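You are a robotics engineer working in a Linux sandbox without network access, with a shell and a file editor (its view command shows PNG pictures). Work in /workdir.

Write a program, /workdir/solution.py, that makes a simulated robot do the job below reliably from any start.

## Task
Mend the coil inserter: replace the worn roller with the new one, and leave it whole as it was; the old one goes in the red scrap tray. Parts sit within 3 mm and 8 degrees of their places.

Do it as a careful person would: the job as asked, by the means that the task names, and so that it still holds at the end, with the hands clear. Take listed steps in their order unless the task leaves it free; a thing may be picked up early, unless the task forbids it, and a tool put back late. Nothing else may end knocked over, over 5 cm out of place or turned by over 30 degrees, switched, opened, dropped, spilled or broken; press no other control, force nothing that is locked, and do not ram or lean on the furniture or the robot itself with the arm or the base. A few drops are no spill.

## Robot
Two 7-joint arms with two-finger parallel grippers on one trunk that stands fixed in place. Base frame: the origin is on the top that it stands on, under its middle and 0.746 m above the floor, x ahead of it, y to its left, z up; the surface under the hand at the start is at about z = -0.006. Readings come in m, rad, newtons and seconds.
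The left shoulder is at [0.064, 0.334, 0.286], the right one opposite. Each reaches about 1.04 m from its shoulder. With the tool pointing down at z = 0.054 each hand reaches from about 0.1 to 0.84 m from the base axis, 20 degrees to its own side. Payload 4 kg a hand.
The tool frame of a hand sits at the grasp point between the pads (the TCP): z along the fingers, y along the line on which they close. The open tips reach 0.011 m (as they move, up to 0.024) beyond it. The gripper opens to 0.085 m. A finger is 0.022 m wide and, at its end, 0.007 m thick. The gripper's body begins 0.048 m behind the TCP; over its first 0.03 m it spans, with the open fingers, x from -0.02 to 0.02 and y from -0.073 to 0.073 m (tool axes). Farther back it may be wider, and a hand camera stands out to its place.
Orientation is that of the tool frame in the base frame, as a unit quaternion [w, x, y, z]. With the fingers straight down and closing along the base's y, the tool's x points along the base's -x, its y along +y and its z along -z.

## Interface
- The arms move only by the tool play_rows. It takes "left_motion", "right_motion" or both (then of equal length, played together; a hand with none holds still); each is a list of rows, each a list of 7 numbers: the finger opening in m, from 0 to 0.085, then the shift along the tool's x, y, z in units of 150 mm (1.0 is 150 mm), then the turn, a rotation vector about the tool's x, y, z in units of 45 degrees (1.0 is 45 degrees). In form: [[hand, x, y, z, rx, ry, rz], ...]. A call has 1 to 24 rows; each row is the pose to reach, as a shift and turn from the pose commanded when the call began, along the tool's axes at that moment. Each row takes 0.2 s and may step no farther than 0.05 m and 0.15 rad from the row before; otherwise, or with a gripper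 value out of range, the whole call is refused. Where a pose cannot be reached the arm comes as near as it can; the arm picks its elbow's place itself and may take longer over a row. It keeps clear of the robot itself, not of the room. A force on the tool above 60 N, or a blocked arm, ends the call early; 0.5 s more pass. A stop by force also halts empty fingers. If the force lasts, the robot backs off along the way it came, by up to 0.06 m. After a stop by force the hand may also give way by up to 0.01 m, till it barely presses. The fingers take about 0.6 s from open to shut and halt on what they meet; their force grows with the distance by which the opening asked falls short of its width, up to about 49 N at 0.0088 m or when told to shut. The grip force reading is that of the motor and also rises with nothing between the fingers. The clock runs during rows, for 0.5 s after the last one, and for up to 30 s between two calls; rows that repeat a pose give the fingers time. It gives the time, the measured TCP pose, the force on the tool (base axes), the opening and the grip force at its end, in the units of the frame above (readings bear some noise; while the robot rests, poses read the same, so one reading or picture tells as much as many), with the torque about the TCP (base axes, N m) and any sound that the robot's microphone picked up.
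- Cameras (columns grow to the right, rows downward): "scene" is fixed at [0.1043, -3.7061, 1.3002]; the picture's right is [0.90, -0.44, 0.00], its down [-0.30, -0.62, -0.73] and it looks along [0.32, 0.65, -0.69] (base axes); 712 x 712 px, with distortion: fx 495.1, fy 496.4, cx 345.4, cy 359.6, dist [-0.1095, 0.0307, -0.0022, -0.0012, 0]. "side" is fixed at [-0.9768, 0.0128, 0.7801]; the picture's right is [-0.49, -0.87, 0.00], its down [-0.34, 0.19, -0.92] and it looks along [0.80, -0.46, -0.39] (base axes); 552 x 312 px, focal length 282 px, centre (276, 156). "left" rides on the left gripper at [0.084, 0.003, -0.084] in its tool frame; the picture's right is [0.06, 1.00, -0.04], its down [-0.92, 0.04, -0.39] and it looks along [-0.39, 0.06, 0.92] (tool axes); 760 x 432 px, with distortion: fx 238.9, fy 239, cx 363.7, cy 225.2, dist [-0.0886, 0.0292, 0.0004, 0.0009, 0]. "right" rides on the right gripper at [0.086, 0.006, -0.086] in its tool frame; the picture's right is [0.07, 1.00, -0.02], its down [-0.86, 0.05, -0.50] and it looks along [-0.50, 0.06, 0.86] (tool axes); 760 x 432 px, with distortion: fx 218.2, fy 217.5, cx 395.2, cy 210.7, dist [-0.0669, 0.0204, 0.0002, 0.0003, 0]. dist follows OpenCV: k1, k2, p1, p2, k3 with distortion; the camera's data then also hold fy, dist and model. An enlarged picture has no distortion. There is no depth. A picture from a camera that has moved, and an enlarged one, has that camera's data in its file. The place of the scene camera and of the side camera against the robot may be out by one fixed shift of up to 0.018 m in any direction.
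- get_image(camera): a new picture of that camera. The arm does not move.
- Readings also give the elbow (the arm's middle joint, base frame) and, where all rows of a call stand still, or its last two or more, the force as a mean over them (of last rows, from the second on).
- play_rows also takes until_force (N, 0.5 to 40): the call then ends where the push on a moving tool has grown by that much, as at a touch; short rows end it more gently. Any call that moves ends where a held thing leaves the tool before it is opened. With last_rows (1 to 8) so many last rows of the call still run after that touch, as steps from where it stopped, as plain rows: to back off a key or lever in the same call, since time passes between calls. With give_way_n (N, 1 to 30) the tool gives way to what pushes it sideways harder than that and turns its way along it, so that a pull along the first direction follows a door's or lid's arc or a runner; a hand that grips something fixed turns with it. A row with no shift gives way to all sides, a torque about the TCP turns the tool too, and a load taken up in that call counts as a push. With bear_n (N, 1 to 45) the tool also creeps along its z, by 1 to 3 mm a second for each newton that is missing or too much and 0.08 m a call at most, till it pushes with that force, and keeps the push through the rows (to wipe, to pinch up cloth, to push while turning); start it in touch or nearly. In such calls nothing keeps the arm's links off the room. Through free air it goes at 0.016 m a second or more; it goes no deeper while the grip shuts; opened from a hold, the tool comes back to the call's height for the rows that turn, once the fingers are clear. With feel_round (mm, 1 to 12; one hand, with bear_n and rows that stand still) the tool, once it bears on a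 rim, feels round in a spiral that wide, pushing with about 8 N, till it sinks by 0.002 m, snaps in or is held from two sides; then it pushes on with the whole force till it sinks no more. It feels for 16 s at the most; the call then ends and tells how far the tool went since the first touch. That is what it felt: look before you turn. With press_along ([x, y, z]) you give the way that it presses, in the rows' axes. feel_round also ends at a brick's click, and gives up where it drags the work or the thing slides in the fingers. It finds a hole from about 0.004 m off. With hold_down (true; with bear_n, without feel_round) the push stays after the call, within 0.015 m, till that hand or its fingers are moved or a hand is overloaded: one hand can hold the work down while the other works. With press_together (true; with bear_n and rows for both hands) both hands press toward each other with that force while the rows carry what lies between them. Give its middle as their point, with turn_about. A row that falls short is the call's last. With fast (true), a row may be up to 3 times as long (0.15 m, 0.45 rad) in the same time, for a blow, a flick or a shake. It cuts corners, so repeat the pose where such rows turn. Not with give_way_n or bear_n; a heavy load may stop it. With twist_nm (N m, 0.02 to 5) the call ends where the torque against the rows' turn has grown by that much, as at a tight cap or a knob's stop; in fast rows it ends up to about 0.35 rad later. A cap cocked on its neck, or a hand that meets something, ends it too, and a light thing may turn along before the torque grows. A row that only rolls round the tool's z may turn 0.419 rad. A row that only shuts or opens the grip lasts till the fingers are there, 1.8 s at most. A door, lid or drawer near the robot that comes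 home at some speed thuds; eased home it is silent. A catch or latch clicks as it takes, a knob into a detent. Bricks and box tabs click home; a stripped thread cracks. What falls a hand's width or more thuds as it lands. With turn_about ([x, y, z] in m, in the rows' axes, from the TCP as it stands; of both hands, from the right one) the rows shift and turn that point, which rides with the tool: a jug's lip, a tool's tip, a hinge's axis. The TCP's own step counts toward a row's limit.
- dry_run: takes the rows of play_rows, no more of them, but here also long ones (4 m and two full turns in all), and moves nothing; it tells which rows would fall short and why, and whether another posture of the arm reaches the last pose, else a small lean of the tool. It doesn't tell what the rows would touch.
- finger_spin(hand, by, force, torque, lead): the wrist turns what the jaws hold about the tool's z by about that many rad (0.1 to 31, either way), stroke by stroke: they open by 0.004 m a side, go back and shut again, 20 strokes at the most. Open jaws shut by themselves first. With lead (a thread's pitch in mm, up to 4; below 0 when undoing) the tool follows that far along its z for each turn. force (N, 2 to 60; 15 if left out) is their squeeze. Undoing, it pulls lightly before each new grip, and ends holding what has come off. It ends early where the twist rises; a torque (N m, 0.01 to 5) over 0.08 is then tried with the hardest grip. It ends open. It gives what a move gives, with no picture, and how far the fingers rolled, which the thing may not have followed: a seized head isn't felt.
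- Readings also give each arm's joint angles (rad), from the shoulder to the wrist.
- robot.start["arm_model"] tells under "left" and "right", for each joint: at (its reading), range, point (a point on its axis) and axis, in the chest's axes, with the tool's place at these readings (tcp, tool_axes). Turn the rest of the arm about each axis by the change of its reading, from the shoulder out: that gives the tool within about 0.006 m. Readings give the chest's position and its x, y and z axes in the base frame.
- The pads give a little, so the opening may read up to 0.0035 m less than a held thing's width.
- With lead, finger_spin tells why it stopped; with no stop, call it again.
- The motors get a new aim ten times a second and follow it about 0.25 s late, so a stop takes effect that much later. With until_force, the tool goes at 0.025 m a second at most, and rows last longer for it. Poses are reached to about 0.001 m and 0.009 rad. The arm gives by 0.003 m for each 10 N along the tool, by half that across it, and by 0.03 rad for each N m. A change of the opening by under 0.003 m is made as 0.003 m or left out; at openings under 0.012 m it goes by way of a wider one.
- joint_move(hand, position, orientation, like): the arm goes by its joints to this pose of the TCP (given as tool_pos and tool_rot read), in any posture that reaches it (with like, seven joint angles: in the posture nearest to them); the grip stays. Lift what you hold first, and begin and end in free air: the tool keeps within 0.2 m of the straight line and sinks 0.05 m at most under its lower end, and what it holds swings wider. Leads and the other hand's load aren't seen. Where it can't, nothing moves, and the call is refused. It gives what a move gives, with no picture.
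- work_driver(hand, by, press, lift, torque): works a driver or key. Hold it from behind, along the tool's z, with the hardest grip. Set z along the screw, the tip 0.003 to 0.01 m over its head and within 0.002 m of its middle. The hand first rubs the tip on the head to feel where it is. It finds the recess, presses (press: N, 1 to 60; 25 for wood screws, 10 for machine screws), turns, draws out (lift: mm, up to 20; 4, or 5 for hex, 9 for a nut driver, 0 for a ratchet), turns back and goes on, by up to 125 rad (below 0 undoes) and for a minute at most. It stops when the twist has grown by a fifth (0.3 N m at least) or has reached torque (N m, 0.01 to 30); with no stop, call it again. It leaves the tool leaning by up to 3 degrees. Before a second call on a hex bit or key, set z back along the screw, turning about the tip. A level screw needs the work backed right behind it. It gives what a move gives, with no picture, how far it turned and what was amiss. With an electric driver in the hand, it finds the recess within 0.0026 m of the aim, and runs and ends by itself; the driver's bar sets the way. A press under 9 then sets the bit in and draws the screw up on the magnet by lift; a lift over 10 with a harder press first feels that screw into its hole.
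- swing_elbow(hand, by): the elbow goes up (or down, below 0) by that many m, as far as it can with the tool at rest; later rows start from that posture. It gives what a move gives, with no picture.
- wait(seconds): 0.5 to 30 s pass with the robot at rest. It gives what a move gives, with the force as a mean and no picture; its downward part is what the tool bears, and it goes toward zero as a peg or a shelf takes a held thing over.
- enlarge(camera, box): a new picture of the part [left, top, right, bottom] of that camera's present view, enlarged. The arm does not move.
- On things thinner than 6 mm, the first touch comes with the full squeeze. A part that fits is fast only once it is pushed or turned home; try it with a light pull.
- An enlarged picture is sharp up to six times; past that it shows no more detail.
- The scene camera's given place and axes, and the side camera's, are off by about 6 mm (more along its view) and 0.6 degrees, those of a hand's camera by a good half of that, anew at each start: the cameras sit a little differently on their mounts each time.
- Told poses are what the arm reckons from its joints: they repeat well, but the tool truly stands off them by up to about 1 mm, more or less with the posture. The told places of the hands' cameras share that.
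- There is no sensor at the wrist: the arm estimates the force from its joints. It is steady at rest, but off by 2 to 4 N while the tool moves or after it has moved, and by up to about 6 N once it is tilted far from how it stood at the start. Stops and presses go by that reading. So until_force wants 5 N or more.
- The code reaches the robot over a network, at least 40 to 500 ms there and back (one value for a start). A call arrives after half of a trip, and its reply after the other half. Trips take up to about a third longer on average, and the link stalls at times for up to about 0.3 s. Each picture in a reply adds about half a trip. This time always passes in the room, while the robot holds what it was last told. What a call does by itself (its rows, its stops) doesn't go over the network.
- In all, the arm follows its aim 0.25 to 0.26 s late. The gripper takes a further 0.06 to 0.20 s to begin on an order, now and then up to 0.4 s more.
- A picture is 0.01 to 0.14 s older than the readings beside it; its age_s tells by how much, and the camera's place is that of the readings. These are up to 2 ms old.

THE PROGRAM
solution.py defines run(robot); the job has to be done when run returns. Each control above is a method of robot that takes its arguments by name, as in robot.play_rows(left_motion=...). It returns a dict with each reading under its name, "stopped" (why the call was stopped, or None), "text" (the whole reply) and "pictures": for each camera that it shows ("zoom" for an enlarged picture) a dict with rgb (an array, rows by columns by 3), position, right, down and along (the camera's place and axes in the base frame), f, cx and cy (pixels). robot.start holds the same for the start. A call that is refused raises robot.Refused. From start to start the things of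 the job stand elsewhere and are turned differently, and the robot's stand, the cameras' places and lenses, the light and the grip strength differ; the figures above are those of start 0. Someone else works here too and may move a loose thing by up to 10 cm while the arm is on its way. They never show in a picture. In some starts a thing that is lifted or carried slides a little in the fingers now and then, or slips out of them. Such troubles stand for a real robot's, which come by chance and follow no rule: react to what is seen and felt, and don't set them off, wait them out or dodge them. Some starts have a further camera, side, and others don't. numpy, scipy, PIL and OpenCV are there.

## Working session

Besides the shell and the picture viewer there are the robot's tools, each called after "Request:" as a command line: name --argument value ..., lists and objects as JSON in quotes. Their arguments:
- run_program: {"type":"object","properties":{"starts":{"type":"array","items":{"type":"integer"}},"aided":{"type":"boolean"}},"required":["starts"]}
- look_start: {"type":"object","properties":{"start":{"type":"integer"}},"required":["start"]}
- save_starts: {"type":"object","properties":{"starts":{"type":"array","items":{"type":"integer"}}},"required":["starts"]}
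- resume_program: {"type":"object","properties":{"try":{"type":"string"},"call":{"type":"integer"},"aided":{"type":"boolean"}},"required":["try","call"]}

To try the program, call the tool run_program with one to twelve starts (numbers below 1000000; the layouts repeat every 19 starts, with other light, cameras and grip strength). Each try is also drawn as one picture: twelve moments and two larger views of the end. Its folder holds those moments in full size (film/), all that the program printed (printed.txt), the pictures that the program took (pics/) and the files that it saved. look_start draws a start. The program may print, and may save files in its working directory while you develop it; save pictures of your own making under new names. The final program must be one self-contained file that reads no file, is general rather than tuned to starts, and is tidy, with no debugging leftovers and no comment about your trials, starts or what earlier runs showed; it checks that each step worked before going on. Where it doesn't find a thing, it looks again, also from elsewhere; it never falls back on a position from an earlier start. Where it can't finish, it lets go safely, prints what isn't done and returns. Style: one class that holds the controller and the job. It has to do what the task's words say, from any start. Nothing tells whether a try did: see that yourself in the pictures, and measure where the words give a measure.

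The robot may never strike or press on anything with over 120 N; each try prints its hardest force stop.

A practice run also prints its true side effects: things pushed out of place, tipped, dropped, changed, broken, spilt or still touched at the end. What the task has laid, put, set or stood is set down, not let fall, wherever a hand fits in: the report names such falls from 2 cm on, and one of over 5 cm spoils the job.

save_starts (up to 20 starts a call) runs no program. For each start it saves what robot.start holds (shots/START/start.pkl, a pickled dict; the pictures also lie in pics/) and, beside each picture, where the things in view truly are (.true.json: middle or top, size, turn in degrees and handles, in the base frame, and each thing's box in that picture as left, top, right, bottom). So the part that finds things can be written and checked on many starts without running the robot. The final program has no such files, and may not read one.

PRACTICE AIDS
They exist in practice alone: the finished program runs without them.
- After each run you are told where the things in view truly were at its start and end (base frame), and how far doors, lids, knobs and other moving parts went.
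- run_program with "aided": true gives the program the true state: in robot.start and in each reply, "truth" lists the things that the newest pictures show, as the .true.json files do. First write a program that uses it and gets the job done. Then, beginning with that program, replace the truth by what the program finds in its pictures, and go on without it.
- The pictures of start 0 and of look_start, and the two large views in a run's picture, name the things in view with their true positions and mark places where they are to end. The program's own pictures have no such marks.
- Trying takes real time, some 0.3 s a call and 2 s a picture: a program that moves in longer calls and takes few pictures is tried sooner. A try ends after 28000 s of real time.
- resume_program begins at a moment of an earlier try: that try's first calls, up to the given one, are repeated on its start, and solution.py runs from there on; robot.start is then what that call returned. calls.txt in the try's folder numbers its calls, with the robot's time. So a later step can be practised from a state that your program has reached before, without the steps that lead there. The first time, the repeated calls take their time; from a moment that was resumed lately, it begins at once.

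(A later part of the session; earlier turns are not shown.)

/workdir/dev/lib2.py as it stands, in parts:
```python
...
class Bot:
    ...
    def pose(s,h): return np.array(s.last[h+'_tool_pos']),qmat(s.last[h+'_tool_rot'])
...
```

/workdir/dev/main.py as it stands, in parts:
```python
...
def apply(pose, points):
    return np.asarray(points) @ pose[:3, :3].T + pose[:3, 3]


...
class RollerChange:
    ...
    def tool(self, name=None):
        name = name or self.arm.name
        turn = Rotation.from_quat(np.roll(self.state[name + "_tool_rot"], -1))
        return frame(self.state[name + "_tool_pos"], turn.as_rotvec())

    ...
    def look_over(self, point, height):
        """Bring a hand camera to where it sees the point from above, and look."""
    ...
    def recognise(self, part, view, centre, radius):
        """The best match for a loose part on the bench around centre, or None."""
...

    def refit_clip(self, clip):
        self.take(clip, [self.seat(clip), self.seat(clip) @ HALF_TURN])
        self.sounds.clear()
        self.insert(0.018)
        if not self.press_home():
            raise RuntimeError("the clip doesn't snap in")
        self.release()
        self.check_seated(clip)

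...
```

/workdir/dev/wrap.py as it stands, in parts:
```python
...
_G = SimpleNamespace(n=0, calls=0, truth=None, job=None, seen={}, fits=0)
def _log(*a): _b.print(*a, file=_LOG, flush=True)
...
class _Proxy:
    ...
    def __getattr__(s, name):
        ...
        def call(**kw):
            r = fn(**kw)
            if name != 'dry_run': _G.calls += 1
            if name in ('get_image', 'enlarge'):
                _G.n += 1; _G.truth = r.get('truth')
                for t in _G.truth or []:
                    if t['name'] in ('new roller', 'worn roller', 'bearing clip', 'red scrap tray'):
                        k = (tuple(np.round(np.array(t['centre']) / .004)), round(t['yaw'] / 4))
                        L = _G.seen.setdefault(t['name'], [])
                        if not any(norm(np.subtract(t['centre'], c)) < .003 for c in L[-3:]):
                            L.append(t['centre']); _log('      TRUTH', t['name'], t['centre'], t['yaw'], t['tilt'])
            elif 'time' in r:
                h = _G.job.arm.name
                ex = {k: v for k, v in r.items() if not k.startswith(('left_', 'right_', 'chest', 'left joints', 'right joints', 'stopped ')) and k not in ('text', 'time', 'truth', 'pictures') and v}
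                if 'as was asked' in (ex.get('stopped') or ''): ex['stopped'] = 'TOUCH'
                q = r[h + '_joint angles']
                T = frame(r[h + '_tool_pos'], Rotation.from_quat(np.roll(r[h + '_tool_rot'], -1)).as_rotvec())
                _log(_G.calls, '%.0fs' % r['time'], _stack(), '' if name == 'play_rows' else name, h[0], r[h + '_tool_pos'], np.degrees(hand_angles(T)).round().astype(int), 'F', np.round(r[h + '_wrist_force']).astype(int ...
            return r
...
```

```bash
cd /workdir && sed -n 560,760p dev/main.py
```

```text
        limits = np.sqrt(np.maximum(np.square(WRIST_REACH) - wrist[2] ** 2, 0))
        pose[:2, 3] += wrist[:2] * (np.clip(norm(wrist[:2]), *limits) / norm(wrist[:2]) - 1)
        return pose

    def route(self, goal):
        """Rows that go up, across and down to the goal, turning the way the wrist allows."""
        arm, ends = self.arm, []
        twists = (arm.side * self.reading("joint angles")[6], self.posture(arm, goal).twist)
        for pose, twist in zip((arm.aim, goal), twists):
            x, y, _ = pose[:3, 3] - arm.shoulder
            angles, expected = hand_angles(pose), np.arctan2(y, x) + np.pi - twist
            angles[0] += 2 * np.pi * np.round((expected - angles[0]) / (2 * np.pi))
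            ends.append(np.r_[pose[:3, 3], angles])
        change = ends[1] - ends[0]
        if norm(change[:2]) + 0.1 * norm(change[3:]) > 0.06:
            level = max(ends[0][2], ends[1][2], self.bench + CARRY_HEIGHT)
            ends[1:1] = [np.r_[end[:2], level, end[3:]] for end in ends]
        rows = [arm.aim]
        for start, end in zip(ends, ends[1:]):
            count = int(max(norm((end - start)[:3]) / 0.004, norm((end - start)[3:]) / 0.015))
            for way in np.linspace(start, end, count + 2)[1:]:
                pose = self.within_reach(hand_pose(way[:3], *way[3:]))
                if distance(pose, rows[-1]) > 0.03 or angle(pose, rows[-1]) > 0.12:
                    rows.append(pose)
            rows.append(pose)
        return rows[1:]

    def travel(self, goal):
        """Go to a pose through free air, keeping the elbow up and so away from the wall."""
        arm, rows = self.arm, self.route(goal)
        for first in range(0, len(rows), 24):
            self.drive(rows[first:first + 24])
            if distance(arm.aim, self.tool()) > 0.003 or angle(arm.aim, self.tool()) > 0.03:
                arm.aim = self.tool()
                self.dead_ends.append((arm, goal))
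                raise RuntimeError("the arm fell short of its goal")
            if norm(self.reading("elbow") - self.posture(arm, arm.aim).elbow) > 0.1:
                self.state = self.robot.swing_elbow(hand=arm.name, by=0.2)

    def lower(self, goal, beyond):
        """Feel down toward the goal and a little beyond; tells how far above it the tool ends."""
        for force in (TOUCH, TOUCH + 2):
            top = self.arm.aim[2, 3] - goal[2, 3]
            heights = np.r_[np.arange(top, 0.006, -0.005)[1:],
                            np.arange(min(top, 0.006), -beyond, -0.0015), -beyond, -beyond]
            touched = self.drive([raised(goal, height) for height in heights], force)
            gap = self.tool()[2, 3] - goal[2, 3]
            if not touched or gap < 0.001:
                break
        return gap

    def stand_by(self):
        """Fold the arm up by its shoulder, as far to its own side as the wall leaves room."""
        arm, spot = self.arm, None
        for azimuth in arm.side * np.radians(range(-20, 71, 10)):
            trial = arm.shoulder + 0.225 * np.array((np.cos(azimuth), np.sin(azimuth), 0))
            if spot is not None and (self.machine is None
                                     or apply(inv(self.machine), trial)[1] > 0.2):
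                break
            spot, yaw = trial, azimuth + arm.side * np.pi / 2
        self.travel(hand_pose((*spot[:2], self.bench + SURVEY_HEIGHT), yaw))

    def switch_to(self, arm):
        if arm is not self.arm:
            self.stand_by()
            self.arm = arm

    # ------------------------------------------------------------------------ seeing

    def make_view(self, picture):
        tool = self.tool()
        image = cv2.GaussianBlur(np.asarray(picture["rgb"], np.float32), (0, 0), 0.9)
        covers = gripper_solids(self.reading("gripper_width"))
        if self.load:
            covers += self.solids(self.load, self.in_hand)
        return SimpleNamespace(
            image=image, dx=cv2.Sobel(image, -1, 1, 0) / 8, dy=cv2.Sobel(image, -1, 0, 1) / 8,
            eye=picture["position"] + tool[:3, :3] @ self.arm.camera_error,
            axes=np.c_[picture["right"], picture["down"], picture["along"]],
            focal=np.array((picture["f"], picture.get("fy", picture["f"]))),
            centre=np.array((picture["cx"], picture["cy"])) - 0.5,
            dist=picture.get("dist", np.zeros(5)), extent=np.array(image.shape[1::-1]),
            covers=[apply(tool, cover) for cover in covers])

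    def look(self, solids=None, margin=0.015):
        """A view from the working hand, enlarged to the given solids where that shows more."""
        name = self.arm.name
        if solids is not None:
            start = self.robot.start
            first = frame(start[name + "_tool_pos"],
                          Rotation.from_quat(np.roll(start[name + "_tool_rot"], -1)).as_rotvec())
            lens = self.make_view(start["pictures"][name])
            lens.eye = start["pictures"][name]["position"] + first[:3, :3] @ self.arm.camera_error
            points = apply(first @ inv(self.tool()), np.concatenate(solids))
            pixels = project(lens, points)
            border = margin * lens.focal / np.median((points - lens.eye) @ lens.axes[:, 2])
            low = np.maximum(pixels.min(axis=0) - border, 0)
            high = np.minimum(pixels.max(axis=0) + border, lens.extent)
            if (high - low > 20).all() and (high - low < 0.75 * lens.extent).all():
                box = [int(side) for side in (*low, *high)]
                return self.make_view(self.robot.enlarge(camera=name, box=box)["pictures"]["zoom"])
        return self.make_view(self.robot.get_image(camera=name)["pictures"][name])

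    def look_over(self, point, height):
        """Bring a hand camera to where it sees the point from above, and look."""
        depth = height + 0.08
        poses = [hand_pose((*point[:2], self.bench + height), yaw) @ frame((x, y, 0))
                 for yaw in np.arange(12) * np.pi / 6
                 for x, y in ((0, 0), (0, 0.4 * depth), (0, -0.4 * depth))]
        arms = [self.arm] if self.load else self.arms
        straight = [pose for pose in poses[::3] if self.strain(self.arm, pose) < 0.5]
        arm, pose = self.easiest(straight or poses, arms)
        self.switch_to(arm)
        if not self.load:
            arm.opening = OPEN
        self.travel(pose)
        return self.look()

    def calibrate_camera(self):
        """Measure how far the camera sits off its told place, from the open fingers' pads."""
        shape = pad_shape(self.reading("gripper_width"))
        results = []
        for shift in ((0, 0, 0), (0.025, 0.025, 0.02), (0, -0.05, 0), (-0.025, 0.025, -0.02)):
            if any(shift):
                self.travel(frame(shift) @ self.arm.aim)
            tool = self.tool()
            view = self.look([apply(tool, solid) for solid, _ in shape], 0.01)
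            view.covers = []
            found = fit([view], shape, tool, np.ones(3), (0.011,) * 3, (0, 0, 0))
            results.append((found.support, (inv(found.pose) @ tool)[:3, 3]))
            if found.support > 0.75:
                break
        support, error = max(results, key=lambda result: result[0])
        if support > 0.45:
            self.arm.camera_error = error

    def machine_shape(self):
        shape = list(VENTS)
        for clip in self.clips:
            if clip.seated:
                shape.append((CAP + clip.seat, "dark"))
            else:
                shape += [(prong + clip.seat, "any") for prong in PRONGS]
        return shape

    def spot_machine(self):
        """Seek the vents below the hand, and confirm the inserter from a second place."""
        shape, views = self.machine_shape(), [self.look()]
        vents = np.concatenate([solid for solid, _ in VENTS]).mean(axis=0)
        centre = (*self.tool()[:2, 3], self.bench + AXLE_HEIGHT + vents[2])
        fits = [fit(views, shape, pose @ flip @ frame(-vents), np.ones(3),
                    (0.018, 0.01, 0), (0, 0, 0.09), [(0.11,) * 3])
                for pose, _ in scan(views[0], centre, 0.4, darkness, vent_score, 3)
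                for flip in (frame(), HALF_TURN)]
        found = max(fits, key=lambda one: one.support * one.visible, default=None)
        if found is None or found.support < 0.45:
            return None
        self.travel(frame((-0.03, -0.09, 0)) @ self.arm.aim)
        views.append(self.look([apply(found.pose, solid) for solid, _ in shape], 0.03))
        ray = (found.pose[:3, 3] - views[0].eye) / norm(found.pose[:3, 3] - views[0].eye)
        depth = norm(found.pose[:3, 3] - views[0].eye)
        fits = [fit(views, shape, frame(ray * extra) @ found.pose, found.size * (1 + extra / depth),
                    (0.004, 0.004, 0.01), (0, 0, 0.02), [(0.03,) * 3])
                for extra in (-0.015, 0, 0.015)]
        found = max(fits, key=lambda one: one.support)
        return found if found.support > GOOD_FIT else None

    def find_machine(self):
        """Locate the inserter from high up, then measure its pose and scale from two near views."""
        for x, y in ((0.32, -0.06), (0.32, -0.2), (0.4, -0.02), (0.34, -0.36), (0.24, -0.04)):
            self.travel(hand_pose((x, y, SURVEY_HEIGHT), -np.pi / 2))
            found = self.spot_machine()
            if found is None:
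                continue
            shape, views = self.machine_shape(), []
            solids = [apply(found.pose, solid * found.size) for solid, _ in shape]
            for along in (0.06, -0.06):
                place = apply(found.pose, (along, 0, 0.12))
                self.travel(hand_pose(place, heading(found.pose) - np.pi / 2))
                views.append(self.look(solids))
            found = fit(views, shape, found.pose, found.size,
                        (0.012, 0.008, 0.01), (0, 0, 0.03), [(0.03,) * 3])
            if found.support > GOOD_FIT:
                self.machine, self.scale = found.pose, found.size[0]
                self.bench = found.pose[2, 3] - AXLE_HEIGHT * self.scale
                for part in (*self.clips, self.worn, self.new):
                    part.size = found.size
                return
        raise LookupError("the coil inserter is nowhere to be seen")

    def sight_machine(self):
        """Measure the inserter again as this hand sees it from here, so that its errors cancel."""
        shape = self.machine_shape()
        view = self.look([apply(self.machine, solid * self.scale) for solid, _ in shape])
        found = fit([view], shape, self.machine, np.full(3, self.scale),
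                    (0.004, 0.004, 0.004), (0, 0, 0.02))
        if found.support > GOOD_FIT and found.visible > 0.25:
            self.machine = found.pose

    def match(self, part, view, pose, play):
        """Fit a loose part that lies within play of the pose."""
```

```bash
cd /workdir && python3 dev/ov.py 2 runs/007_start1 20 22 23 26 49 54
```

```text
(no output)
```

View /workdir/pics/v1.png

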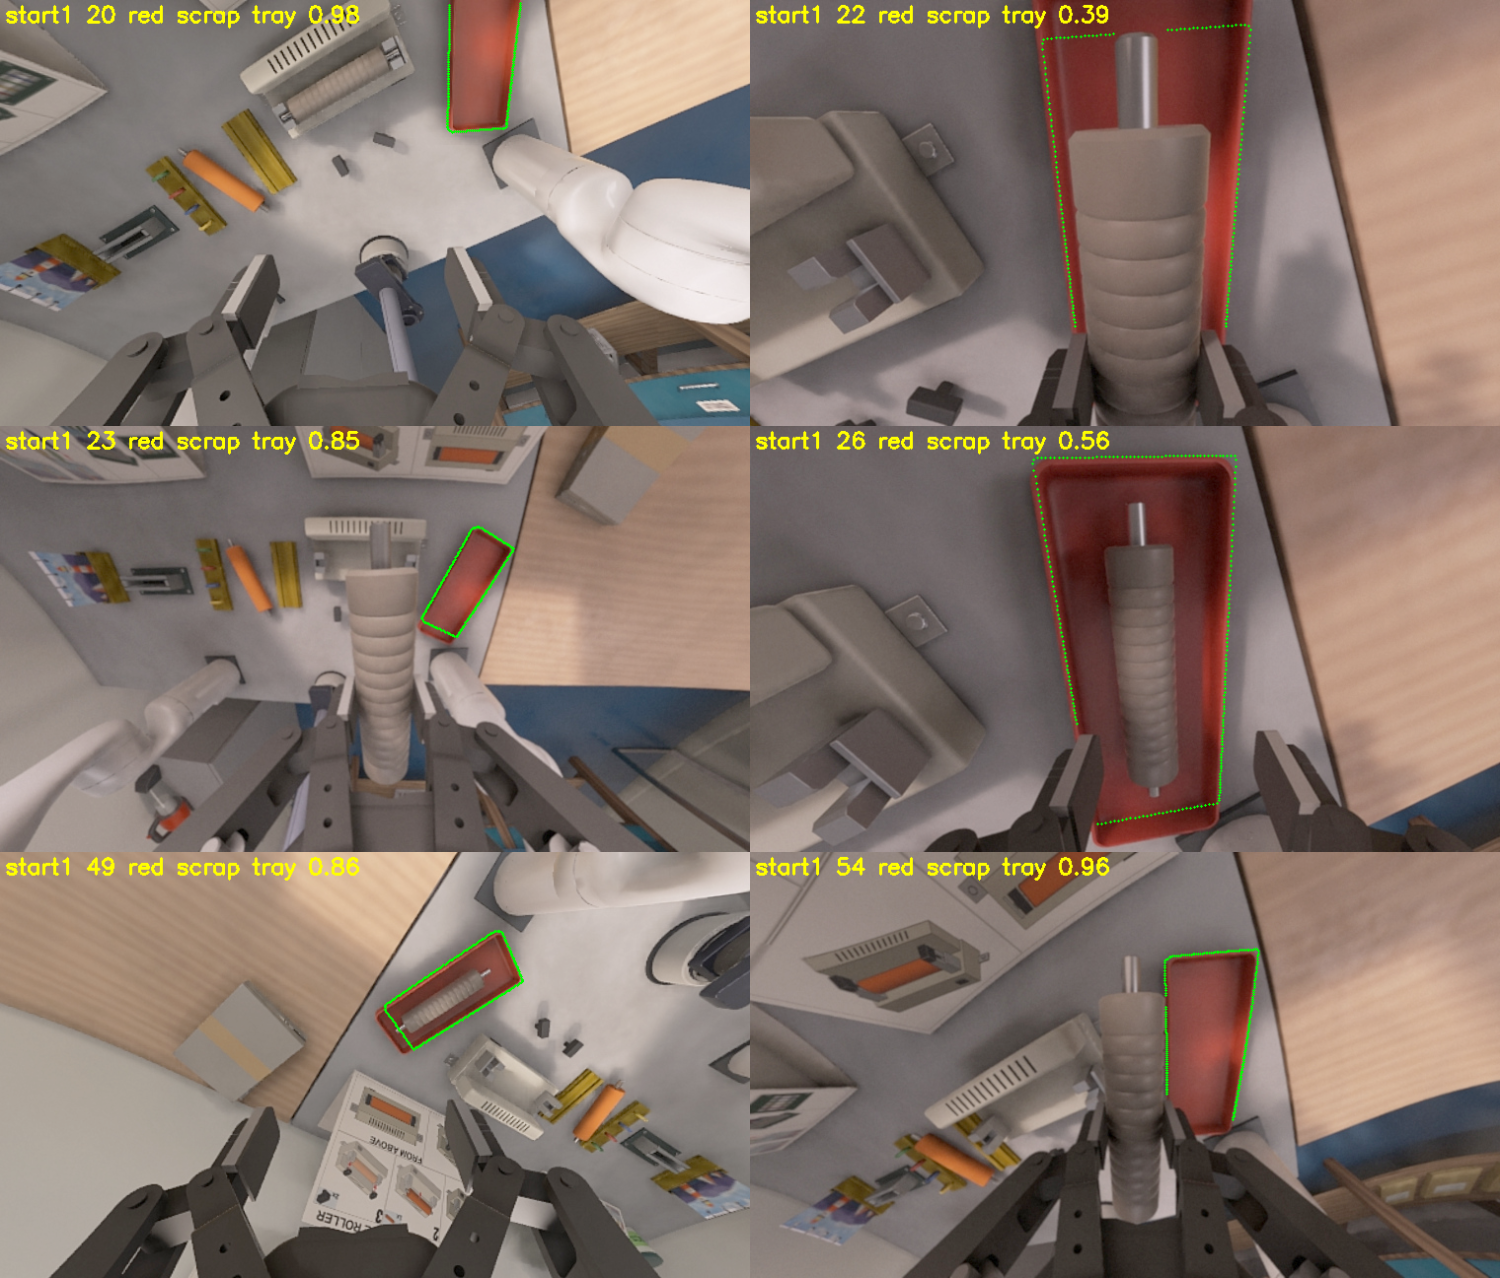

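```bash
cd /workdir && python3 dev/ov.py 2 runs/007_start1 15 16 14 17
```

```text
(no output)
```

View /workdir/pics/v1.png

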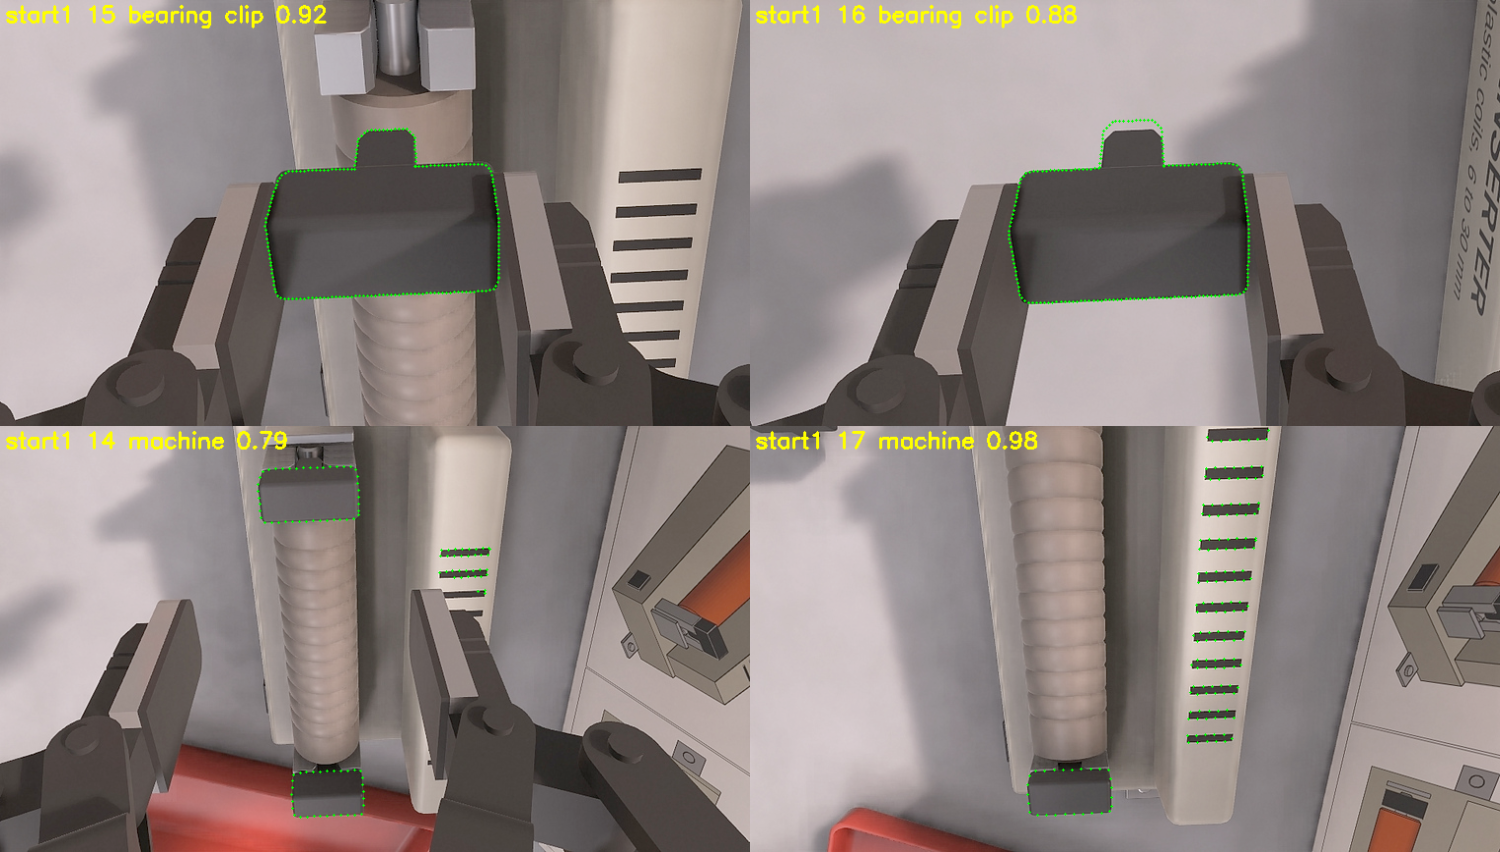

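```bash
cd /workdir && python3 - <<'E'
import re
s=open('dev/main.py').read()
s=s.replace('''            if found is None:
                continue
            # A drawing''','''            if found is not None and found.visible < 0.95 and not self.load:
                point = found.pose[:3, 3]
                found = self.recognise(part, self.look_over(point, height), point, 0.1 + height)
            if found is None:
                continue
            # A drawing''')
open('dev/main.py','w').write(s)
w=open('dev/wrap.py').read()
w=w.replace("""                h = _G.job.arm.name
""","""                h = _G.job.arm.name
                _G.heard = r.get('heard')
""")
w=w.replace("""                        if not any(norm(np.subtract(t['centre'], c)) < .003 for c in L[-3:]):
""","""                        if _G.job.load and norm(t['centre'] - _G.job.tool()[:3, 3]) < .045:
                            _log('      INHAND', t['name'], (apply(inv(_G.job.tool()), t['centre']) * 1e3).round(1), t['yaw'], t['tilt'])
                        elif not any(norm(np.subtract(t['centre'], c)) < .003 for c in L[-3:]):
""")
open('dev/wrap.py','w').write(w)
E
cat > dev/sm.sh <<'E'
#!/bin/bash
# short summary of run folders
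for d in "$@"; do echo "== $d  $(grep -c . $d/log.txt) lines, last: $(grep -E '^[0-9]+ [0-9]+s' $d/log.txt | tail -1 | cut -d' ' -f1,2)"; grep -nE "PRINT|Traceback|Error|thud|'stopped': '[^T]" $d/log.txt | grep -v "PRINT The new roller is in" | cut -c1-260; done
E
chmod +x dev/sm.sh; cat dev/main.py dev/wrap.py > solution.py
```

```text
(no output)
```

Request:
run_program --starts '[1,3,4,6]' --aided true

```text
start 1: the program ran to its end; ended at 335 s after 220 calls; force stops 0; side effects: none; picture: runs/008_start1/film.png
truly, at the start (base frame, m): new roller middle [0.319, 0.153, 0.013], turned 16.0 degrees; bearing clip middle [0.343, -0.039, 0.081], turned -95.0 degrees; bearing clip middle [0.329, -0.208, 0.081], turned -95.0 degrees; worn roller middle [0.336, -0.124, 0.061], turned -95.0 degrees; scrap tray top [0.267, -0.337, -0.001], turned -117.0 degrees; red scrap tray middle [0.267, -0.337, 0.008], turned -117.0 degrees; roller leaflet middle [0.583, -0.225, 0.118], turned -94.0 degrees; green binding disc middle [0.395, 0.248, 0.015], turned -5.0 degrees; red binding disc middle [0.355, 0.251, 0.015], turned -5.0 degrees
truly, at the end (base frame, m): new roller middle [0.335, -0.125, 0.061], turned 85.0 degrees; bearing clip middle [0.343, -0.039, 0.081], turned -95.0 degrees; bearing clip middle [0.329, -0.208, 0.081], turned 86.0 degrees; worn roller middle [0.27, -0.338, 0.016], turned -27.0 degrees; scrap tray top [0.267, -0.337, -0.001], turned -117.0 degrees; punched pocket notebook middle [0.361, 0.581, 0.047], turned -5.0 degrees; red scrap tray middle [0.267, -0.337, 0.008], turned -117.0 degrees
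Trying again: the clip doesn't snap in
Trying again: the clip doesn't snap in
Trying again: the clip doesn't snap in
Trying again: the clip doesn't snap in
The new roller is in, both clips are home and the worn roller is in the tray.

start 3: the program ran to its end; ended at 231 s after 126 calls; force stops 0; side effects: roller worn is still touched; picture: runs/008_start3/film.png
truly, at the start (base frame, m): new roller middle [0.169, -0.001, 0.015], turned -174.0 degrees; bearing clip middle [0.321, -0.022, 0.08], turned -89.0 degrees; bearing clip middle [0.324, -0.184, 0.08], turned -89.0 degrees; worn roller middle [0.322, -0.103, 0.061], turned -89.0 degrees; scrap tray top [0.283, -0.341, 0.002], turned -88.0 degrees; roller leaflet middle [0.585, -0.145, 0.138], turned -88.0 degrees; banded greyboard pack middle [0.523, -0.571, 0.025], turned -97.0 degrees; red scrap tray middle [0.283, -0.341, 0.013], turned -88.0 degrees; banded greyboard pack middle [0.523, -0.567, 0.007], turned -94.0 degrees; green binding disc middle [0.341, 0.273, 0.016], turned 1.0 degrees; red binding disc middle [0.304, 0.272, 0.016], turned 1.0 degrees; disc binding leaflet middle [0.577, 0.441, 0.138], turned -89.0 degrees
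truly, at the end (base frame, m): new roller middle [0.169, -0.001, 0.015], turned -174.0 degrees; bearing clip middle [0.145, 0.086, 0.011], turned -44.0 degrees; bearing clip middle [0.211, -0.164, 0.011], turned -134.0 degrees; worn roller middle [0.331, -0.341, 0.149], turned -178.0 degrees; scrap tray top [0.283, -0.341, 0.002], turned -88.0 degrees; red scrap tray middle [0.283, -0.341, 0.013], turned -88.0 degrees; roller leaflet middle [0.585, -0.145, 0.138], turned -88.0 degrees; banded greyboard pack middle [0.523, -0.571, 0.025], turned -97.0 degrees; banded greyboard pack middle [0.523, -0.567, 0.007], turned -94.0 degrees; punched pocket notebook middle [0.281, 0.602, 0.047], turned 1.0 degrees
Trying again: the scrap tray is not where it was
Trying again: the scrap tray is not where it was
Trying again: the scrap tray is not where it was
Trying again: the scrap tray is not where it was
Trying again: the scrap tray is not where it was
Trying again: the scrap tray is not where it was
Trying again: the scrap tray is not where it was
Trying again: the scrap tray is not where it was
Stopped: it went wrong too often. Not done: lay the worn roller in the scrap tray; fit the new roller; refit the first clip; refit the second clip; draw t

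start 4: the program ran to its end; ended at 217 s after 133 calls; force stops 0; side effects: roller worn is still touched; picture: runs/008_start4/film.png
truly, at the start (base frame, m): new roller middle [0.241, 0.007, 0.014], turned -99.0 degrees; bearing clip middle [0.328, 0.035, 0.081], turned -80.0 degrees; bearing clip middle [0.358, -0.129, 0.081], turned -80.0 degrees; worn roller middle [0.343, -0.047, 0.061], turned -80.0 degrees; scrap tray top [0.338, -0.303, 0.001], turned -77.0 degrees; red scrap tray middle [0.338, -0.303, 0.011], turned -77.0 degrees; roller leaflet middle [0.602, 0.009, 0.137], turned -79.0 degrees; banded greyboard pack middle [0.652, -0.508, 0.024], turned -29.0 degrees; banded greyboard pack middle [0.649, -0.506, 0.006], turned -25.0 degrees
truly, at the end (base frame, m): new roller middle [0.241, 0.007, 0.014], turned -99.0 degrees; bearing clip middle [0.154, 0.044, 0.01], turned -35.0 degrees; bearing clip middle [0.256, -0.159, 0.01], turned -80.0 degrees; worn roller middle [0.373, -0.296, 0.146], turned -168.0 degrees; scrap tray top [0.338, -0.303, 0.001], turned -77.0 degrees; red scrap tray middle [0.338, -0.303, 0.011], turned -77.0 degrees; punched pocket notebook middle [0.187, 0.641, 0.048], turned 10.0 degrees; banded greyboard pack middle [0.652, -0.508, 0.024], turned -29.0 degrees; banded greyboard pack middle [0.649, -0.506, 0.006], turned -25.0 degrees; roller leaflet middle [0.602, 0.009, 0.137], turned -79.0 degrees; yellow binding disc middle [0.188, 0.306, 0.016], turned 10.0 degrees; blue binding disc middle [0.227, 0.313, 0.016], turned 10.0 degrees; red binding disc middle [0.265, 0.32, 0.016], turned 10.0 degrees; green binding disc middle [0.304, 0.327, 0.016], turned 10.0 degrees
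Trying again: the scrap tray is not where it was
Trying again: the scrap tray is not where it was
Trying again: the scrap tray is not where it was
Trying again: the scrap tray is not where it was
Trying again: the scrap tray is not where it was
Trying again: the scrap tray is not where it was
Trying again: the scrap tray is not where it was
Trying again: the scrap tray is not where it was
Stopped: it went wrong too often. Not done: lay the worn roller in the scrap tray; fit the new roller; refit the first clip; refit the second clip; draw t

start 6: the program ran to its end; ended at 193 s after 140 calls; force stops 0; side effects: none; picture: runs/008_start6/film.png
truly, at the start (base frame, m): new roller middle [0.401, 0.199, 0.016], turned -23.0 degrees; bearing clip middle [0.331, 0.021, 0.081], turned -87.0 degrees; bearing clip middle [0.341, -0.14, 0.081], turned -87.0 degrees; worn roller middle [0.336, -0.06, 0.062], turned -87.0 degrees; scrap tray top [0.286, -0.222, 0.003], turned -93.0 degrees; red scrap tray middle [0.286, -0.222, 0.014], turned -93.0 degrees; roller leaflet middle [0.564, -0.09, 0.133], turned -88.0 degrees; green binding disc middle [0.339, 0.316, 0.018], turned 3.0 degrees; red binding disc middle [0.301, 0.314, 0.018], turned 3.0 degrees; blue binding disc middle [0.263, 0.311, 0.018], turned 3.0 degrees; banded greyboard pack middle [0.551, -0.488, 0.027], turned -87.0 degrees; yellow binding disc middle [0.226, 0.309, 0.018], turned 3.0 degrees; banded greyboard pack middle [0.551, -0.484, 0.008], turned -83.0 degrees
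truly, at the end (base frame, m): new roller middle [0.335, -0.059, 0.062], turned -87.0 degrees; bearing clip middle [0.331, 0.021, 0.081], turned -87.0 degrees; bearing clip middle [0.341, -0.14, 0.081], turned -87.0 degrees; worn roller middle [0.287, -0.217, 0.02], turned 177.0 degrees; scrap tray top [0.287, -0.22, 0.003], turned -94.0 degrees; punched pocket notebook middle [0.262, 0.642, 0.048], turned 3.0 degrees; yellow binding disc middle [0.226, 0.309, 0.018], turned 3.0 degrees; blue binding disc middle [0.263, 0.311, 0.018], turned 3.0 degrees
The new roller is in, both clips are home and the worn roller is in the tray.
```

```bash
cd /workdir && grep -n -A75 -m1 "refit_clip/insert/carry" runs/008_start1/log.txt | cut -c1-190 | sed 's/refit_clip//; s/j3,7.*[0-9] //' | head -60; grep -E "scrap tray sup" runs/008_start[34]/log.txt | cut -c1-200 | sed -n '1,4p;20,23p'
```

```text
124:98 171s /insert/carry/travel  r [0.3434, -0.0403, 0.1757] [-94   0   0] F [-1  0  1] w 0.036 
125-      INHAND bearing clip [ 0.3 -0.4 25.7] -95.0 0
126-    fit 35 pic 29 sight_load bearing clip sup 0.93 vis 1.00 [ 0.3429 -0.0411  0.1562] moved [-0.2 -1.4 -1.2] 2.7deg  ERR [-0.2 -1.4  0.2]
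127-      INHAND bearing clip [ 0.3 -0.4 25.7] -95.0 0
128-    fit 36 pic 30 sight_machine machine sup 0.99 vis 0.47 [ 0.3358 -0.1237  0.0622] moved [-0.2 -0.   0.3] 0.0deg  ERR [-0.2  0.3  1.2]
129-101 174s /insert/travel  r [0.3434, -0.0396, 0.125] [-94   0   3] F [0 2 2] w 0.036 
130-      INHAND bearing clip [ 0.4 -0.4 25. ] -95.0 3
131-    fit 37 pic 31 sight_load bearing clip sup 0.83 vis 1.00 [ 0.3428 -0.0392  0.1057] moved [-0.1  0.3  0.3] 5.1deg  ERR [-0.2 -0.7 -0.2]
132-103 175s /insert/travel  r [0.3434, -0.0377, 0.1253] [-94   0  -3] F [ 0 -1  1] w 0.036 
133-104 178s /insert/lower  r [0.3432, -0.0384, 0.1077] [-94   0  -3] F [-1  0  3] w 0.036 {'stopped': 'TOUCH'}
134-105 179s /press_home/rise  r [0.3433, -0.0383, 0.1075] [-94   0  -3] F [-2 -1  6] w 0.036 
135-106 180s /press_home/rise  r [0.3434, -0.0382, 0.1073] [-94   0  -2] F [-3 -3 13] w 0.036 
136-107 181s /press_home/rise  r [0.3433, -0.0378, 0.1074] [-94   0  -2] F [-4 -4 18] w 0.036 
137-108 182s /press_home/rise  r [0.343, -0.0384, 0.1063] [-94   0  -2] F [-5 -4 22] w 0.036 {'heard': 'snap'}
138-109 183s /press_home/rise  r [0.343, -0.0383, 0.1063] [-94   0  -2] F [-1  0  4] w 0.036 
139-110 184s /release/fingers  r [0.343, -0.0382, 0.1051] [-94   0  -2] F [0 2 1] w 0.0456 
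140-111 186s /release/rise  r [0.343, -0.0386, 0.1357] [-94   0  -2] F [-1  2  1] w 0.0456 
141-112 187s /release/rise  r [0.3431, -0.0385, 0.1854] [-95   0  -2] F [0 0 1] w 0.0608 
142-      TRUTH bearing clip [0.343, -0.039, 0.081] -95.0 0
143-    fit 38 pic 32 match bearing clip sup 0.73 vis 1.00 [ 0.3425 -0.0389  0.0883] moved [0.1 0.1 0.1] 0.1deg  ERR [-0.5  0.1  1.3]
144-114 194s /take/switch_to/stand_by/travel  r [0.1426, -0.5395, 0.366] [-160    0    0] F [-1  1  2] w 0.0608 
145-115 196s /take/switch_to/stand_by/travel  r [0.1417, -0.5403, 0.3662] [-160    0    0] F [0 1 2] w 0.0608 
146-116 202s /take/travel  l [0.2213, -0.1156, 0.3659] [131   0   0] F [-1 -3 -1] w 0.0524 
147-117 204s /take/travel swing_elbow l [0.2214, -0.1152, 0.3664] [131   0   0] F [-2 -5 -2] w 0.0524 {'left hand out of reach, approached as far as the arm can': 'r
148-118 207s /take/travel  l [0.2225, -0.1351, 0.1127] [130   0   0] F [-1 -2 -1] w 0.0524 
149-    fit 39 pic 33 match bearing clip sup 0.90 vis 1.00 [ 0.2259 -0.1375  0.015 ] moved [ 0.9 -2.5  0.7] 0.0deg  ERR [-0.1 -0.5  0. ]
150-120 208s /take/travel  l [0.2237, -0.137, 0.0686] [130   0   0] F [-1 -3  0] w 0.0524 
151-121 212s /take/lower  l [0.2234, -0.1376, 0.0334] [130   0   0] F [-2 -4 -2] w 0.0524 
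152-122 213s /take/fingers  l [0.2234, -0.1377, 0.0337] [130   0   0] F [-2 -4 -2] w 0.0364 
153-123 216s /take/rise  l [0.2236, -0.1375, 0.058] [130   0   0] F [ 0 -4 -2] w 0.0364 
154-124 217s /take/rise  l [0.2236, -0.1373, 0.0881] [130   0   0] F [-2 -3 -1] w 0.0364 
155-125 220s /insert/carry/travel  l [0.3256, -0.2072, 0.1765] [85  0  0] F [-2 -3 -1] w 0.0364 
156-      INHAND bearing clip [ 0.8 -0.6 25.5] 85.0 3
157-    fit 40 pic 34 sight_load bearing clip sup 0.67 vis 1.00 [ 0.326  -0.2107  0.1609] moved [-1.4 -1.9  3. ] 7.3deg  ERR [ 0.  -1.9  3.9]
158-      INHAND bearing clip [ 0.8  0.4 25.5] 85.0 3
159-    fit 41 pic 35 sight_machine machine sup 0.93 vis 0.48 [ 0.3352 -0.1243  0.0628] moved [-0.6 -0.6  0.6] 0.2deg  ERR [-0.8 -0.3  1.8]
160-128 222s /insert/travel  l [0.3263, -0.2042, 0.1214] [85  0  7] F [-1 -4 -1] w 0.0364 
161-      INHAND bearing clip [ 0.7 -0.2 24.7] 85.0 8
162-    fit 42 pic 36 sight_load bearing clip sup 0.73 vis 1.00 [ 0.3257 -0.2071  0.1024] moved [-0.8  2.5 -4. ] 3.7deg  ERR [-0.3  0.5 -0.6]
163-130 223s /insert/travel  l [0.3273, -0.2076, 0.1244] [85  0  3] F [-1 -4 -1] w 0.0364 
164-131 226s /insert/lower  l [0.3289, -0.2072, 0.107] [85  0  4] F [ 2 -2  1] w 0.0364 {'stopped': 'TOUCH'}
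165-132 227s /press_home/rise  l [0.3289, -0.2073, 0.1069] [85  0  4] F [ 1 -1  4] w 0.0364 
166-133 228s /press_home/rise  l [0.3288, -0.2077, 0.1069] [85  0  4] F [1 0 8] w 0.0364 
167-134 228s /press_home/rise  l [0.3282, -0.2083, 0.1069] [85  0  4] F [ 1 -1 11] w 0.0364 
168-135 230s /press_home/rise  l [0.3291, -0.2083, 0.1064] [85  0  4] F [ 1  0 13] w 0.0364 
169-136 230s /press_home/rise  l [0.3292, -0.2083, 0.106] [85  0  4] F [ 1  1 16] w 0.036 
170-137 231s /press_home/rise  l [0.3292, -0.2083, 0.1054] [85  0  4] F [ 1  3 20] w 0.036 
171-138 232s /press_home/rise  l [0.3292, -0.2083, 0.1051] [85  0  4] F [ 1  3 24] w 0.036 
172-139 233s /press_home/rise  l [0.329, -0.2083, 0.1047] [85  0  4] F [ 0  4 27] w 0.036 
173-140 234s /press_home/rise  l [0.3289, -0.2085, 0.1042] [85  0  4] F [-1  4 29] w 0.036 
174-141 235s /press_home/rise  l [0.3289, -0.2089, 0.104] [85  0  4] F [-2  6 32] w 0.036 
175-142 237s /press_home/rise  l [0.3292, -0.2075, 0.104] [85  0  4] F [ 2 -5  1] w 0.036 
176-PRINT Trying again: the clip doesn't snap in
177-143 239s rise  l [0.3269, -0.207, 0.1619] [85  0  4] F [-2 -4 -2] w 0.036 
178-144 240s /insert/carry/travel  l [0.3277, -0.2067, 0.1777] [85  1  3] F [-2 -4 -1] w 0.036 
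179-      INHAND bearing clip [ 0.9  0.3 23.8] 85.0 1
180-    fit 43 pic 37 sight_load bearing clip sup 0.96 vis 1.00 [ 0.3269 -0.2091  0.1608] moved [-0.3 -0.8  2.3] 4.0deg  ERR [-0.1  0.3  0.8]
181-      INHAND bearing clip [ 0.9  0.3 23.8] 85.0 1
182-    fit 44 pic 38 sight_machine machine sup 0.91 vis 0.44 [ 0.3353 -0.1242  0.063 ] moved [0.1 0.1 0.2] 0.0deg  ERR [-0.7 -0.2  2. ]
183-147 242s /insert/travel  l [0.3279, -0.2051, 0.1243] [85  1  8] F [ 0 -4  1] w 0.036 
runs/008_start3/log.txt:    fit 20 pic 16 match red scrap tray sup 0.99 vis 0.97 [ 0.2861 -0.3415  0.0135] moved [0.7 0.2 0. ] 2.2deg size 1.052 0.940 ERR [ 3.1 -0.5  0.5]
runs/008_start3/log.txt:    fit 22 pic 18 match red scrap tray sup 0.58 vis 0.70 [ 0.2827 -0.3392  0.0135] moved [-3.4  2.2  0. ] 0.3deg  ERR [-0.3  1.8  0.5]
runs/008_start3/log.txt:    fit 23 pic 20 match red scrap tray sup 0.04 vis 1.00 [0.256  0.0277 0.0135] moved [ 7.9 -2.9  0. ] 0.4deg  ERR [-27.  368.7   0.5]
runs/008_start3/log.txt:    fit 24 pic 20 match red scrap tray sup 0.00 vis 1.00 [0.1121 0.0285 0.0135] moved [0. 0. 0.] 0.0deg  ERR [-170.9  369.5    0.5]
runs/008_start3/log.txt:    fit 40 pic 32 match red scrap tray sup 0.13 vis 1.00 [ 0.1631 -0.681   0.0135] moved [25.2  6.6  0. ] 8.9deg  ERR [-119.9 -340.     0.5]
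runs/008_start3/log.txt:    fit 41 pic 33 match red scrap tray sup 0.65 vis 0.79 [ 0.3298 -0.3391  0.0135] moved [-0.   0.6  0. ] 2.2deg  ERR [46.8  1.9  0.5]
runs/008_start3/log.txt:    fit 42 pic 34 match red scrap tray sup 0.26 vis 0.71 [ 0.3299 -0.3402  0.0135] moved [ 0. -1.  0.] 0.2deg  ERR [46.9  0.8  0.5]
runs/008_start3/log.txt:    fit 43 pic 36 match red scrap tray sup 0.12 vis 1.00 [ 0.1632 -0.7165  0.0135] moved [25.4  6.7  0. ] 9.2deg  ERR [-119.8 -375.5    0.5]
```

```bash
cd /workdir && sed -n '184,400p' runs/008_start1/log.txt | cut -c1-190 | sed 's/refit_clip//; s/j3,7.*[0-9] //' | grep -v "sight_machine\|travel" | awk '/press_home/{n++; if(n%3!=0 && $0 !~ /heard/) next} {print}' | cut -c1-150; grep press_home runs/008_start6/log.txt | sed 's/refit_clip//; s/j3,7.*[0-9] //'
```

```text
      INHAND bearing clip [ 0.9  0.2 23.6] 85.0 3
    fit 45 pic 39 sight_load bearing clip sup 0.82 vis 1.00 [ 0.3269 -0.2082  0.1068] moved [ 0.   0.5 -0.8] 7.1deg  ERR [-0.2  0.1 -0.1]
150 246s /insert/lower  l [0.3287, -0.2074, 0.112] [86  1  1] F [-1 -2  2] w 0.036 {'stopped': 'TOUCH'}
151 249s /insert/lower  l [0.3293, -0.2072, 0.1055] [86  0  1] F [2 0 5] w 0.036 
154 251s /press_home/rise  l [0.3294, -0.2074, 0.1052] [86  0  1] F [ 1  3 16] w 0.036 
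157 254s /press_home/rise  l [0.3296, -0.2076, 0.1047] [86  0  1] F [ 0  7 26] w 0.036 
PRINT Trying again: the clip doesn't snap in
160 259s rise  l [0.327, -0.2073, 0.1622] [85  1  1] F [-2 -3 -2] w 0.036 
      INHAND bearing clip [ 1.   0.3 23.8] 85.0 4
    fit 46 pic 40 sight_load bearing clip sup 0.96 vis 1.00 [ 0.3271 -0.2092  0.1594] moved [ 0.3 -0.4  0.4] 6.9deg  ERR [0.2 0.5 0.5]
      INHAND bearing clip [ 1.   0.3 23.8] 85.0 4
      INHAND bearing clip [ 1.   0.3 23.2] 85.0 3
    fit 48 pic 42 sight_load bearing clip sup 0.83 vis 1.00 [ 0.3262 -0.2083  0.1066] moved [-0.1  0.3 -0.2] 6.7deg  ERR [ 0.1  0.  -0.4]
167 266s /insert/lower  l [0.329, -0.2073, 0.1115] [86  0  1] F [-1 -4  1] w 0.036 {'stopped': 'TOUCH'}
168 268s /insert/lower  l [0.3294, -0.2072, 0.1083] [86  0  1] F [ 1 -4 -2] w 0.036 {'stopped': 'TOUCH'}
169 269s /press_home/rise  l [0.3291, -0.2077, 0.1083] [86  0  1] F [ 2 -2  1] w 0.036 
172 272s /press_home/rise  l [0.3293, -0.2073, 0.1054] [86  0  1] F [0 1 9] w 0.036 
175 275s /press_home/rise  l [0.3293, -0.2074, 0.1051] [86  0  1] F [-1  4 20] w 0.036 
178 278s /press_home/rise  l [0.3295, -0.2075, 0.1048] [86  0  1] F [-3  8 30] w 0.036 
PRINT Trying again: the clip doesn't snap in
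180 282s rise  l [0.327, -0.2075, 0.1631] [86  0  1] F [ 0 -3 -3] w 0.036 
      INHAND bearing clip [ 0.9  0.2 23.1] 86.0 3
    fit 49 pic 43 sight_load bearing clip sup 0.94 vis 1.00 [ 0.3271 -0.2093  0.1598] moved [ 0.1 -0.2  0.3] 6.5deg  ERR [ 0.2  0.4 -0.1]
      INHAND bearing clip [ 0.9  0.2 23.1] 86.0 3
      INHAND bearing clip [ 1.7  0.7 22.8] 86.0 3
    fit 51 pic 45 sight_load bearing clip sup 0.84 vis 1.00 [ 0.3264 -0.209   0.1078] moved [-0.3 -0.2  0.4] 2.5deg  ERR [ 0.4  0.8 -0.2]
187 288s /insert/lower  l [0.3291, -0.2063, 0.1108] [86  0  5] F [ 1 -3  0] w 0.036 {'stopped': 'TOUCH'}
188 291s /insert/lower  l [0.3293, -0.2058, 0.1051] [86  0  5] F [ 0 -1  6] w 0.036 
190 293s /press_home/rise  l [0.3295, -0.2061, 0.105] [86  0  5] F [-1  2 13] w 0.036 
193 296s /press_home/rise  l [0.3296, -0.2062, 0.1049] [86  0  5] F [-2  6 25] w 0.036 
196 300s /press_home/rise  l [0.3293, -0.2059, 0.1051] [86  0  5] F [ 1 -2  1] w 0.036 
PRINT Trying again: the clip doesn't snap in
197 302s rise  l [0.3273, -0.2065, 0.1615] [86  0  5] F [ 0 -2 -3] w 0.036 
      INHAND bearing clip [ 0.6  0.2 23.4] 86.0 1
    fit 52 pic 46 sight_load bearing clip sup 0.86 vis 1.00 [ 0.3267 -0.2084  0.1583] moved [-0.2  0.9 -0.3] 4.6deg  ERR [-0.4  0.1  0.3]
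      INHAND bearing clip [ 0.6  0.2 23.4] 86.0 1
      INHAND bearing clip [ 0.5 -0.1 23.3] 86.0 4
    fit 54 pic 48 sight_load bearing clip sup 0.90 vis 1.00 [ 0.3269 -0.2093  0.1074] moved [ 0.7 -0.3  0.3] 6.6deg  ERR [-0.   0.4  0.5]
204 309s /insert/lower  l [0.3287, -0.2063, 0.1109] [86  0  7] F [ 2 -2  0] w 0.036 {'stopped': 'TOUCH'}
205 311s /insert/lower  l [0.3296, -0.2053, 0.1049] [86  0  7] F [2 1 6] w 0.036 
208 314s /press_home/rise  l [0.3298, -0.2055, 0.1047] [86  0  7] F [ 0  5 16] w 0.036 
211 317s /press_home/rise  l [0.3299, -0.2055, 0.1044] [86  0  7] F [-1  9 28] w 0.036 
212 318s /press_home/rise  l [0.3299, -0.2049, 0.1035] [86  0  7] F [-2 10 32] w 0.036 {'heard': 'snap'}
214 322s /release/fingers  l [0.3298, -0.205, 0.1033] [86  0  7] F [ 0 -3  0] w 0.0456 
215 323s /release/rise  l [0.3273, -0.2064, 0.1334] [86  0  7] F [-1 -4 -4] w 0.0456 
216 324s /release/rise  l [0.3266, -0.2062, 0.1834] [86  1  7] F [-1 -2 -3] w 0.0608 
      TRUTH bearing clip [0.329, -0.208, 0.081] 86.0 0
    fit 55 pic 49 match bearing clip sup 0.79 vis 1.00 [ 0.329  -0.208   0.0874] moved [-0.   0.9 -1.6] 0.1deg  ERR [ 0.  -0.   0.4]
PRINT The new roller is in, both clips are home and the worn roller is in the tray.
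cpu 8.258804822
102 148s /press_home/rise  r [0.331, 0.0239, 0.1076] [-87   0  -5] F [-1 -3  5] w 0.0343 
103 149s /press_home/rise  r [0.331, 0.0238, 0.1072] [-87   0  -4] F [-2 -3 10] w 0.0343 
104 150s /press_home/rise  r [0.3309, 0.0238, 0.1074] [-87   0  -5] F [-2 -5 15] w 0.0343 
105 151s /press_home/rise  r [0.3309, 0.0238, 0.1074] [-87   0  -4] F [-3 -5 19] w 0.0343 
106 151s /press_home/rise  r [0.3309, 0.0239, 0.1073] [-87   0  -4] F [-4 -6 25] w 0.0343 
107 152s /press_home/rise  r [0.3309, 0.0239, 0.107] [-87   0  -5] F [-5 -8 29] w 0.0343 
108 153s /press_home/rise  r [0.3305, 0.0233, 0.1057] [-87   0  -4] F [ -7 -10  34] w 0.0343 {'heard': 'snap'}
109 154s /press_home/rise  r [0.3305, 0.0235, 0.1057] [-87   0  -5] F [-2 -3  3] w 0.0343 
128 177s /press_home/rise  r [0.3402, -0.1378, 0.1086] [-87   1  -5] F [-1 -3  5] w 0.0343 
129 178s /press_home/rise  r [0.3404, -0.1377, 0.1083] [-87   1  -5] F [-3 -4 11] w 0.0343 
130 179s /press_home/rise  r [0.3404, -0.1377, 0.1081] [-87   1  -5] F [-3 -4 16] w 0.0343 
131 179s /press_home/rise  r [0.3405, -0.1378, 0.1079] [-87   1  -5] F [-4 -5 23] w 0.0343 
132 180s /press_home/rise  r [0.3405, -0.1377, 0.1076] [-87   1  -5] F [-5 -6 27] w 0.0343 
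133 181s /press_home/rise  r [0.3402, -0.1384, 0.1065] [-87   1  -4] F [-6 -8 31] w 0.0343 {'heard': 'snap'}
134 182s /press_home/rise  r [0.3401, -0.1384, 0.1065] [-87   1  -4] F [-2 -4  5] w 0.0343 
```

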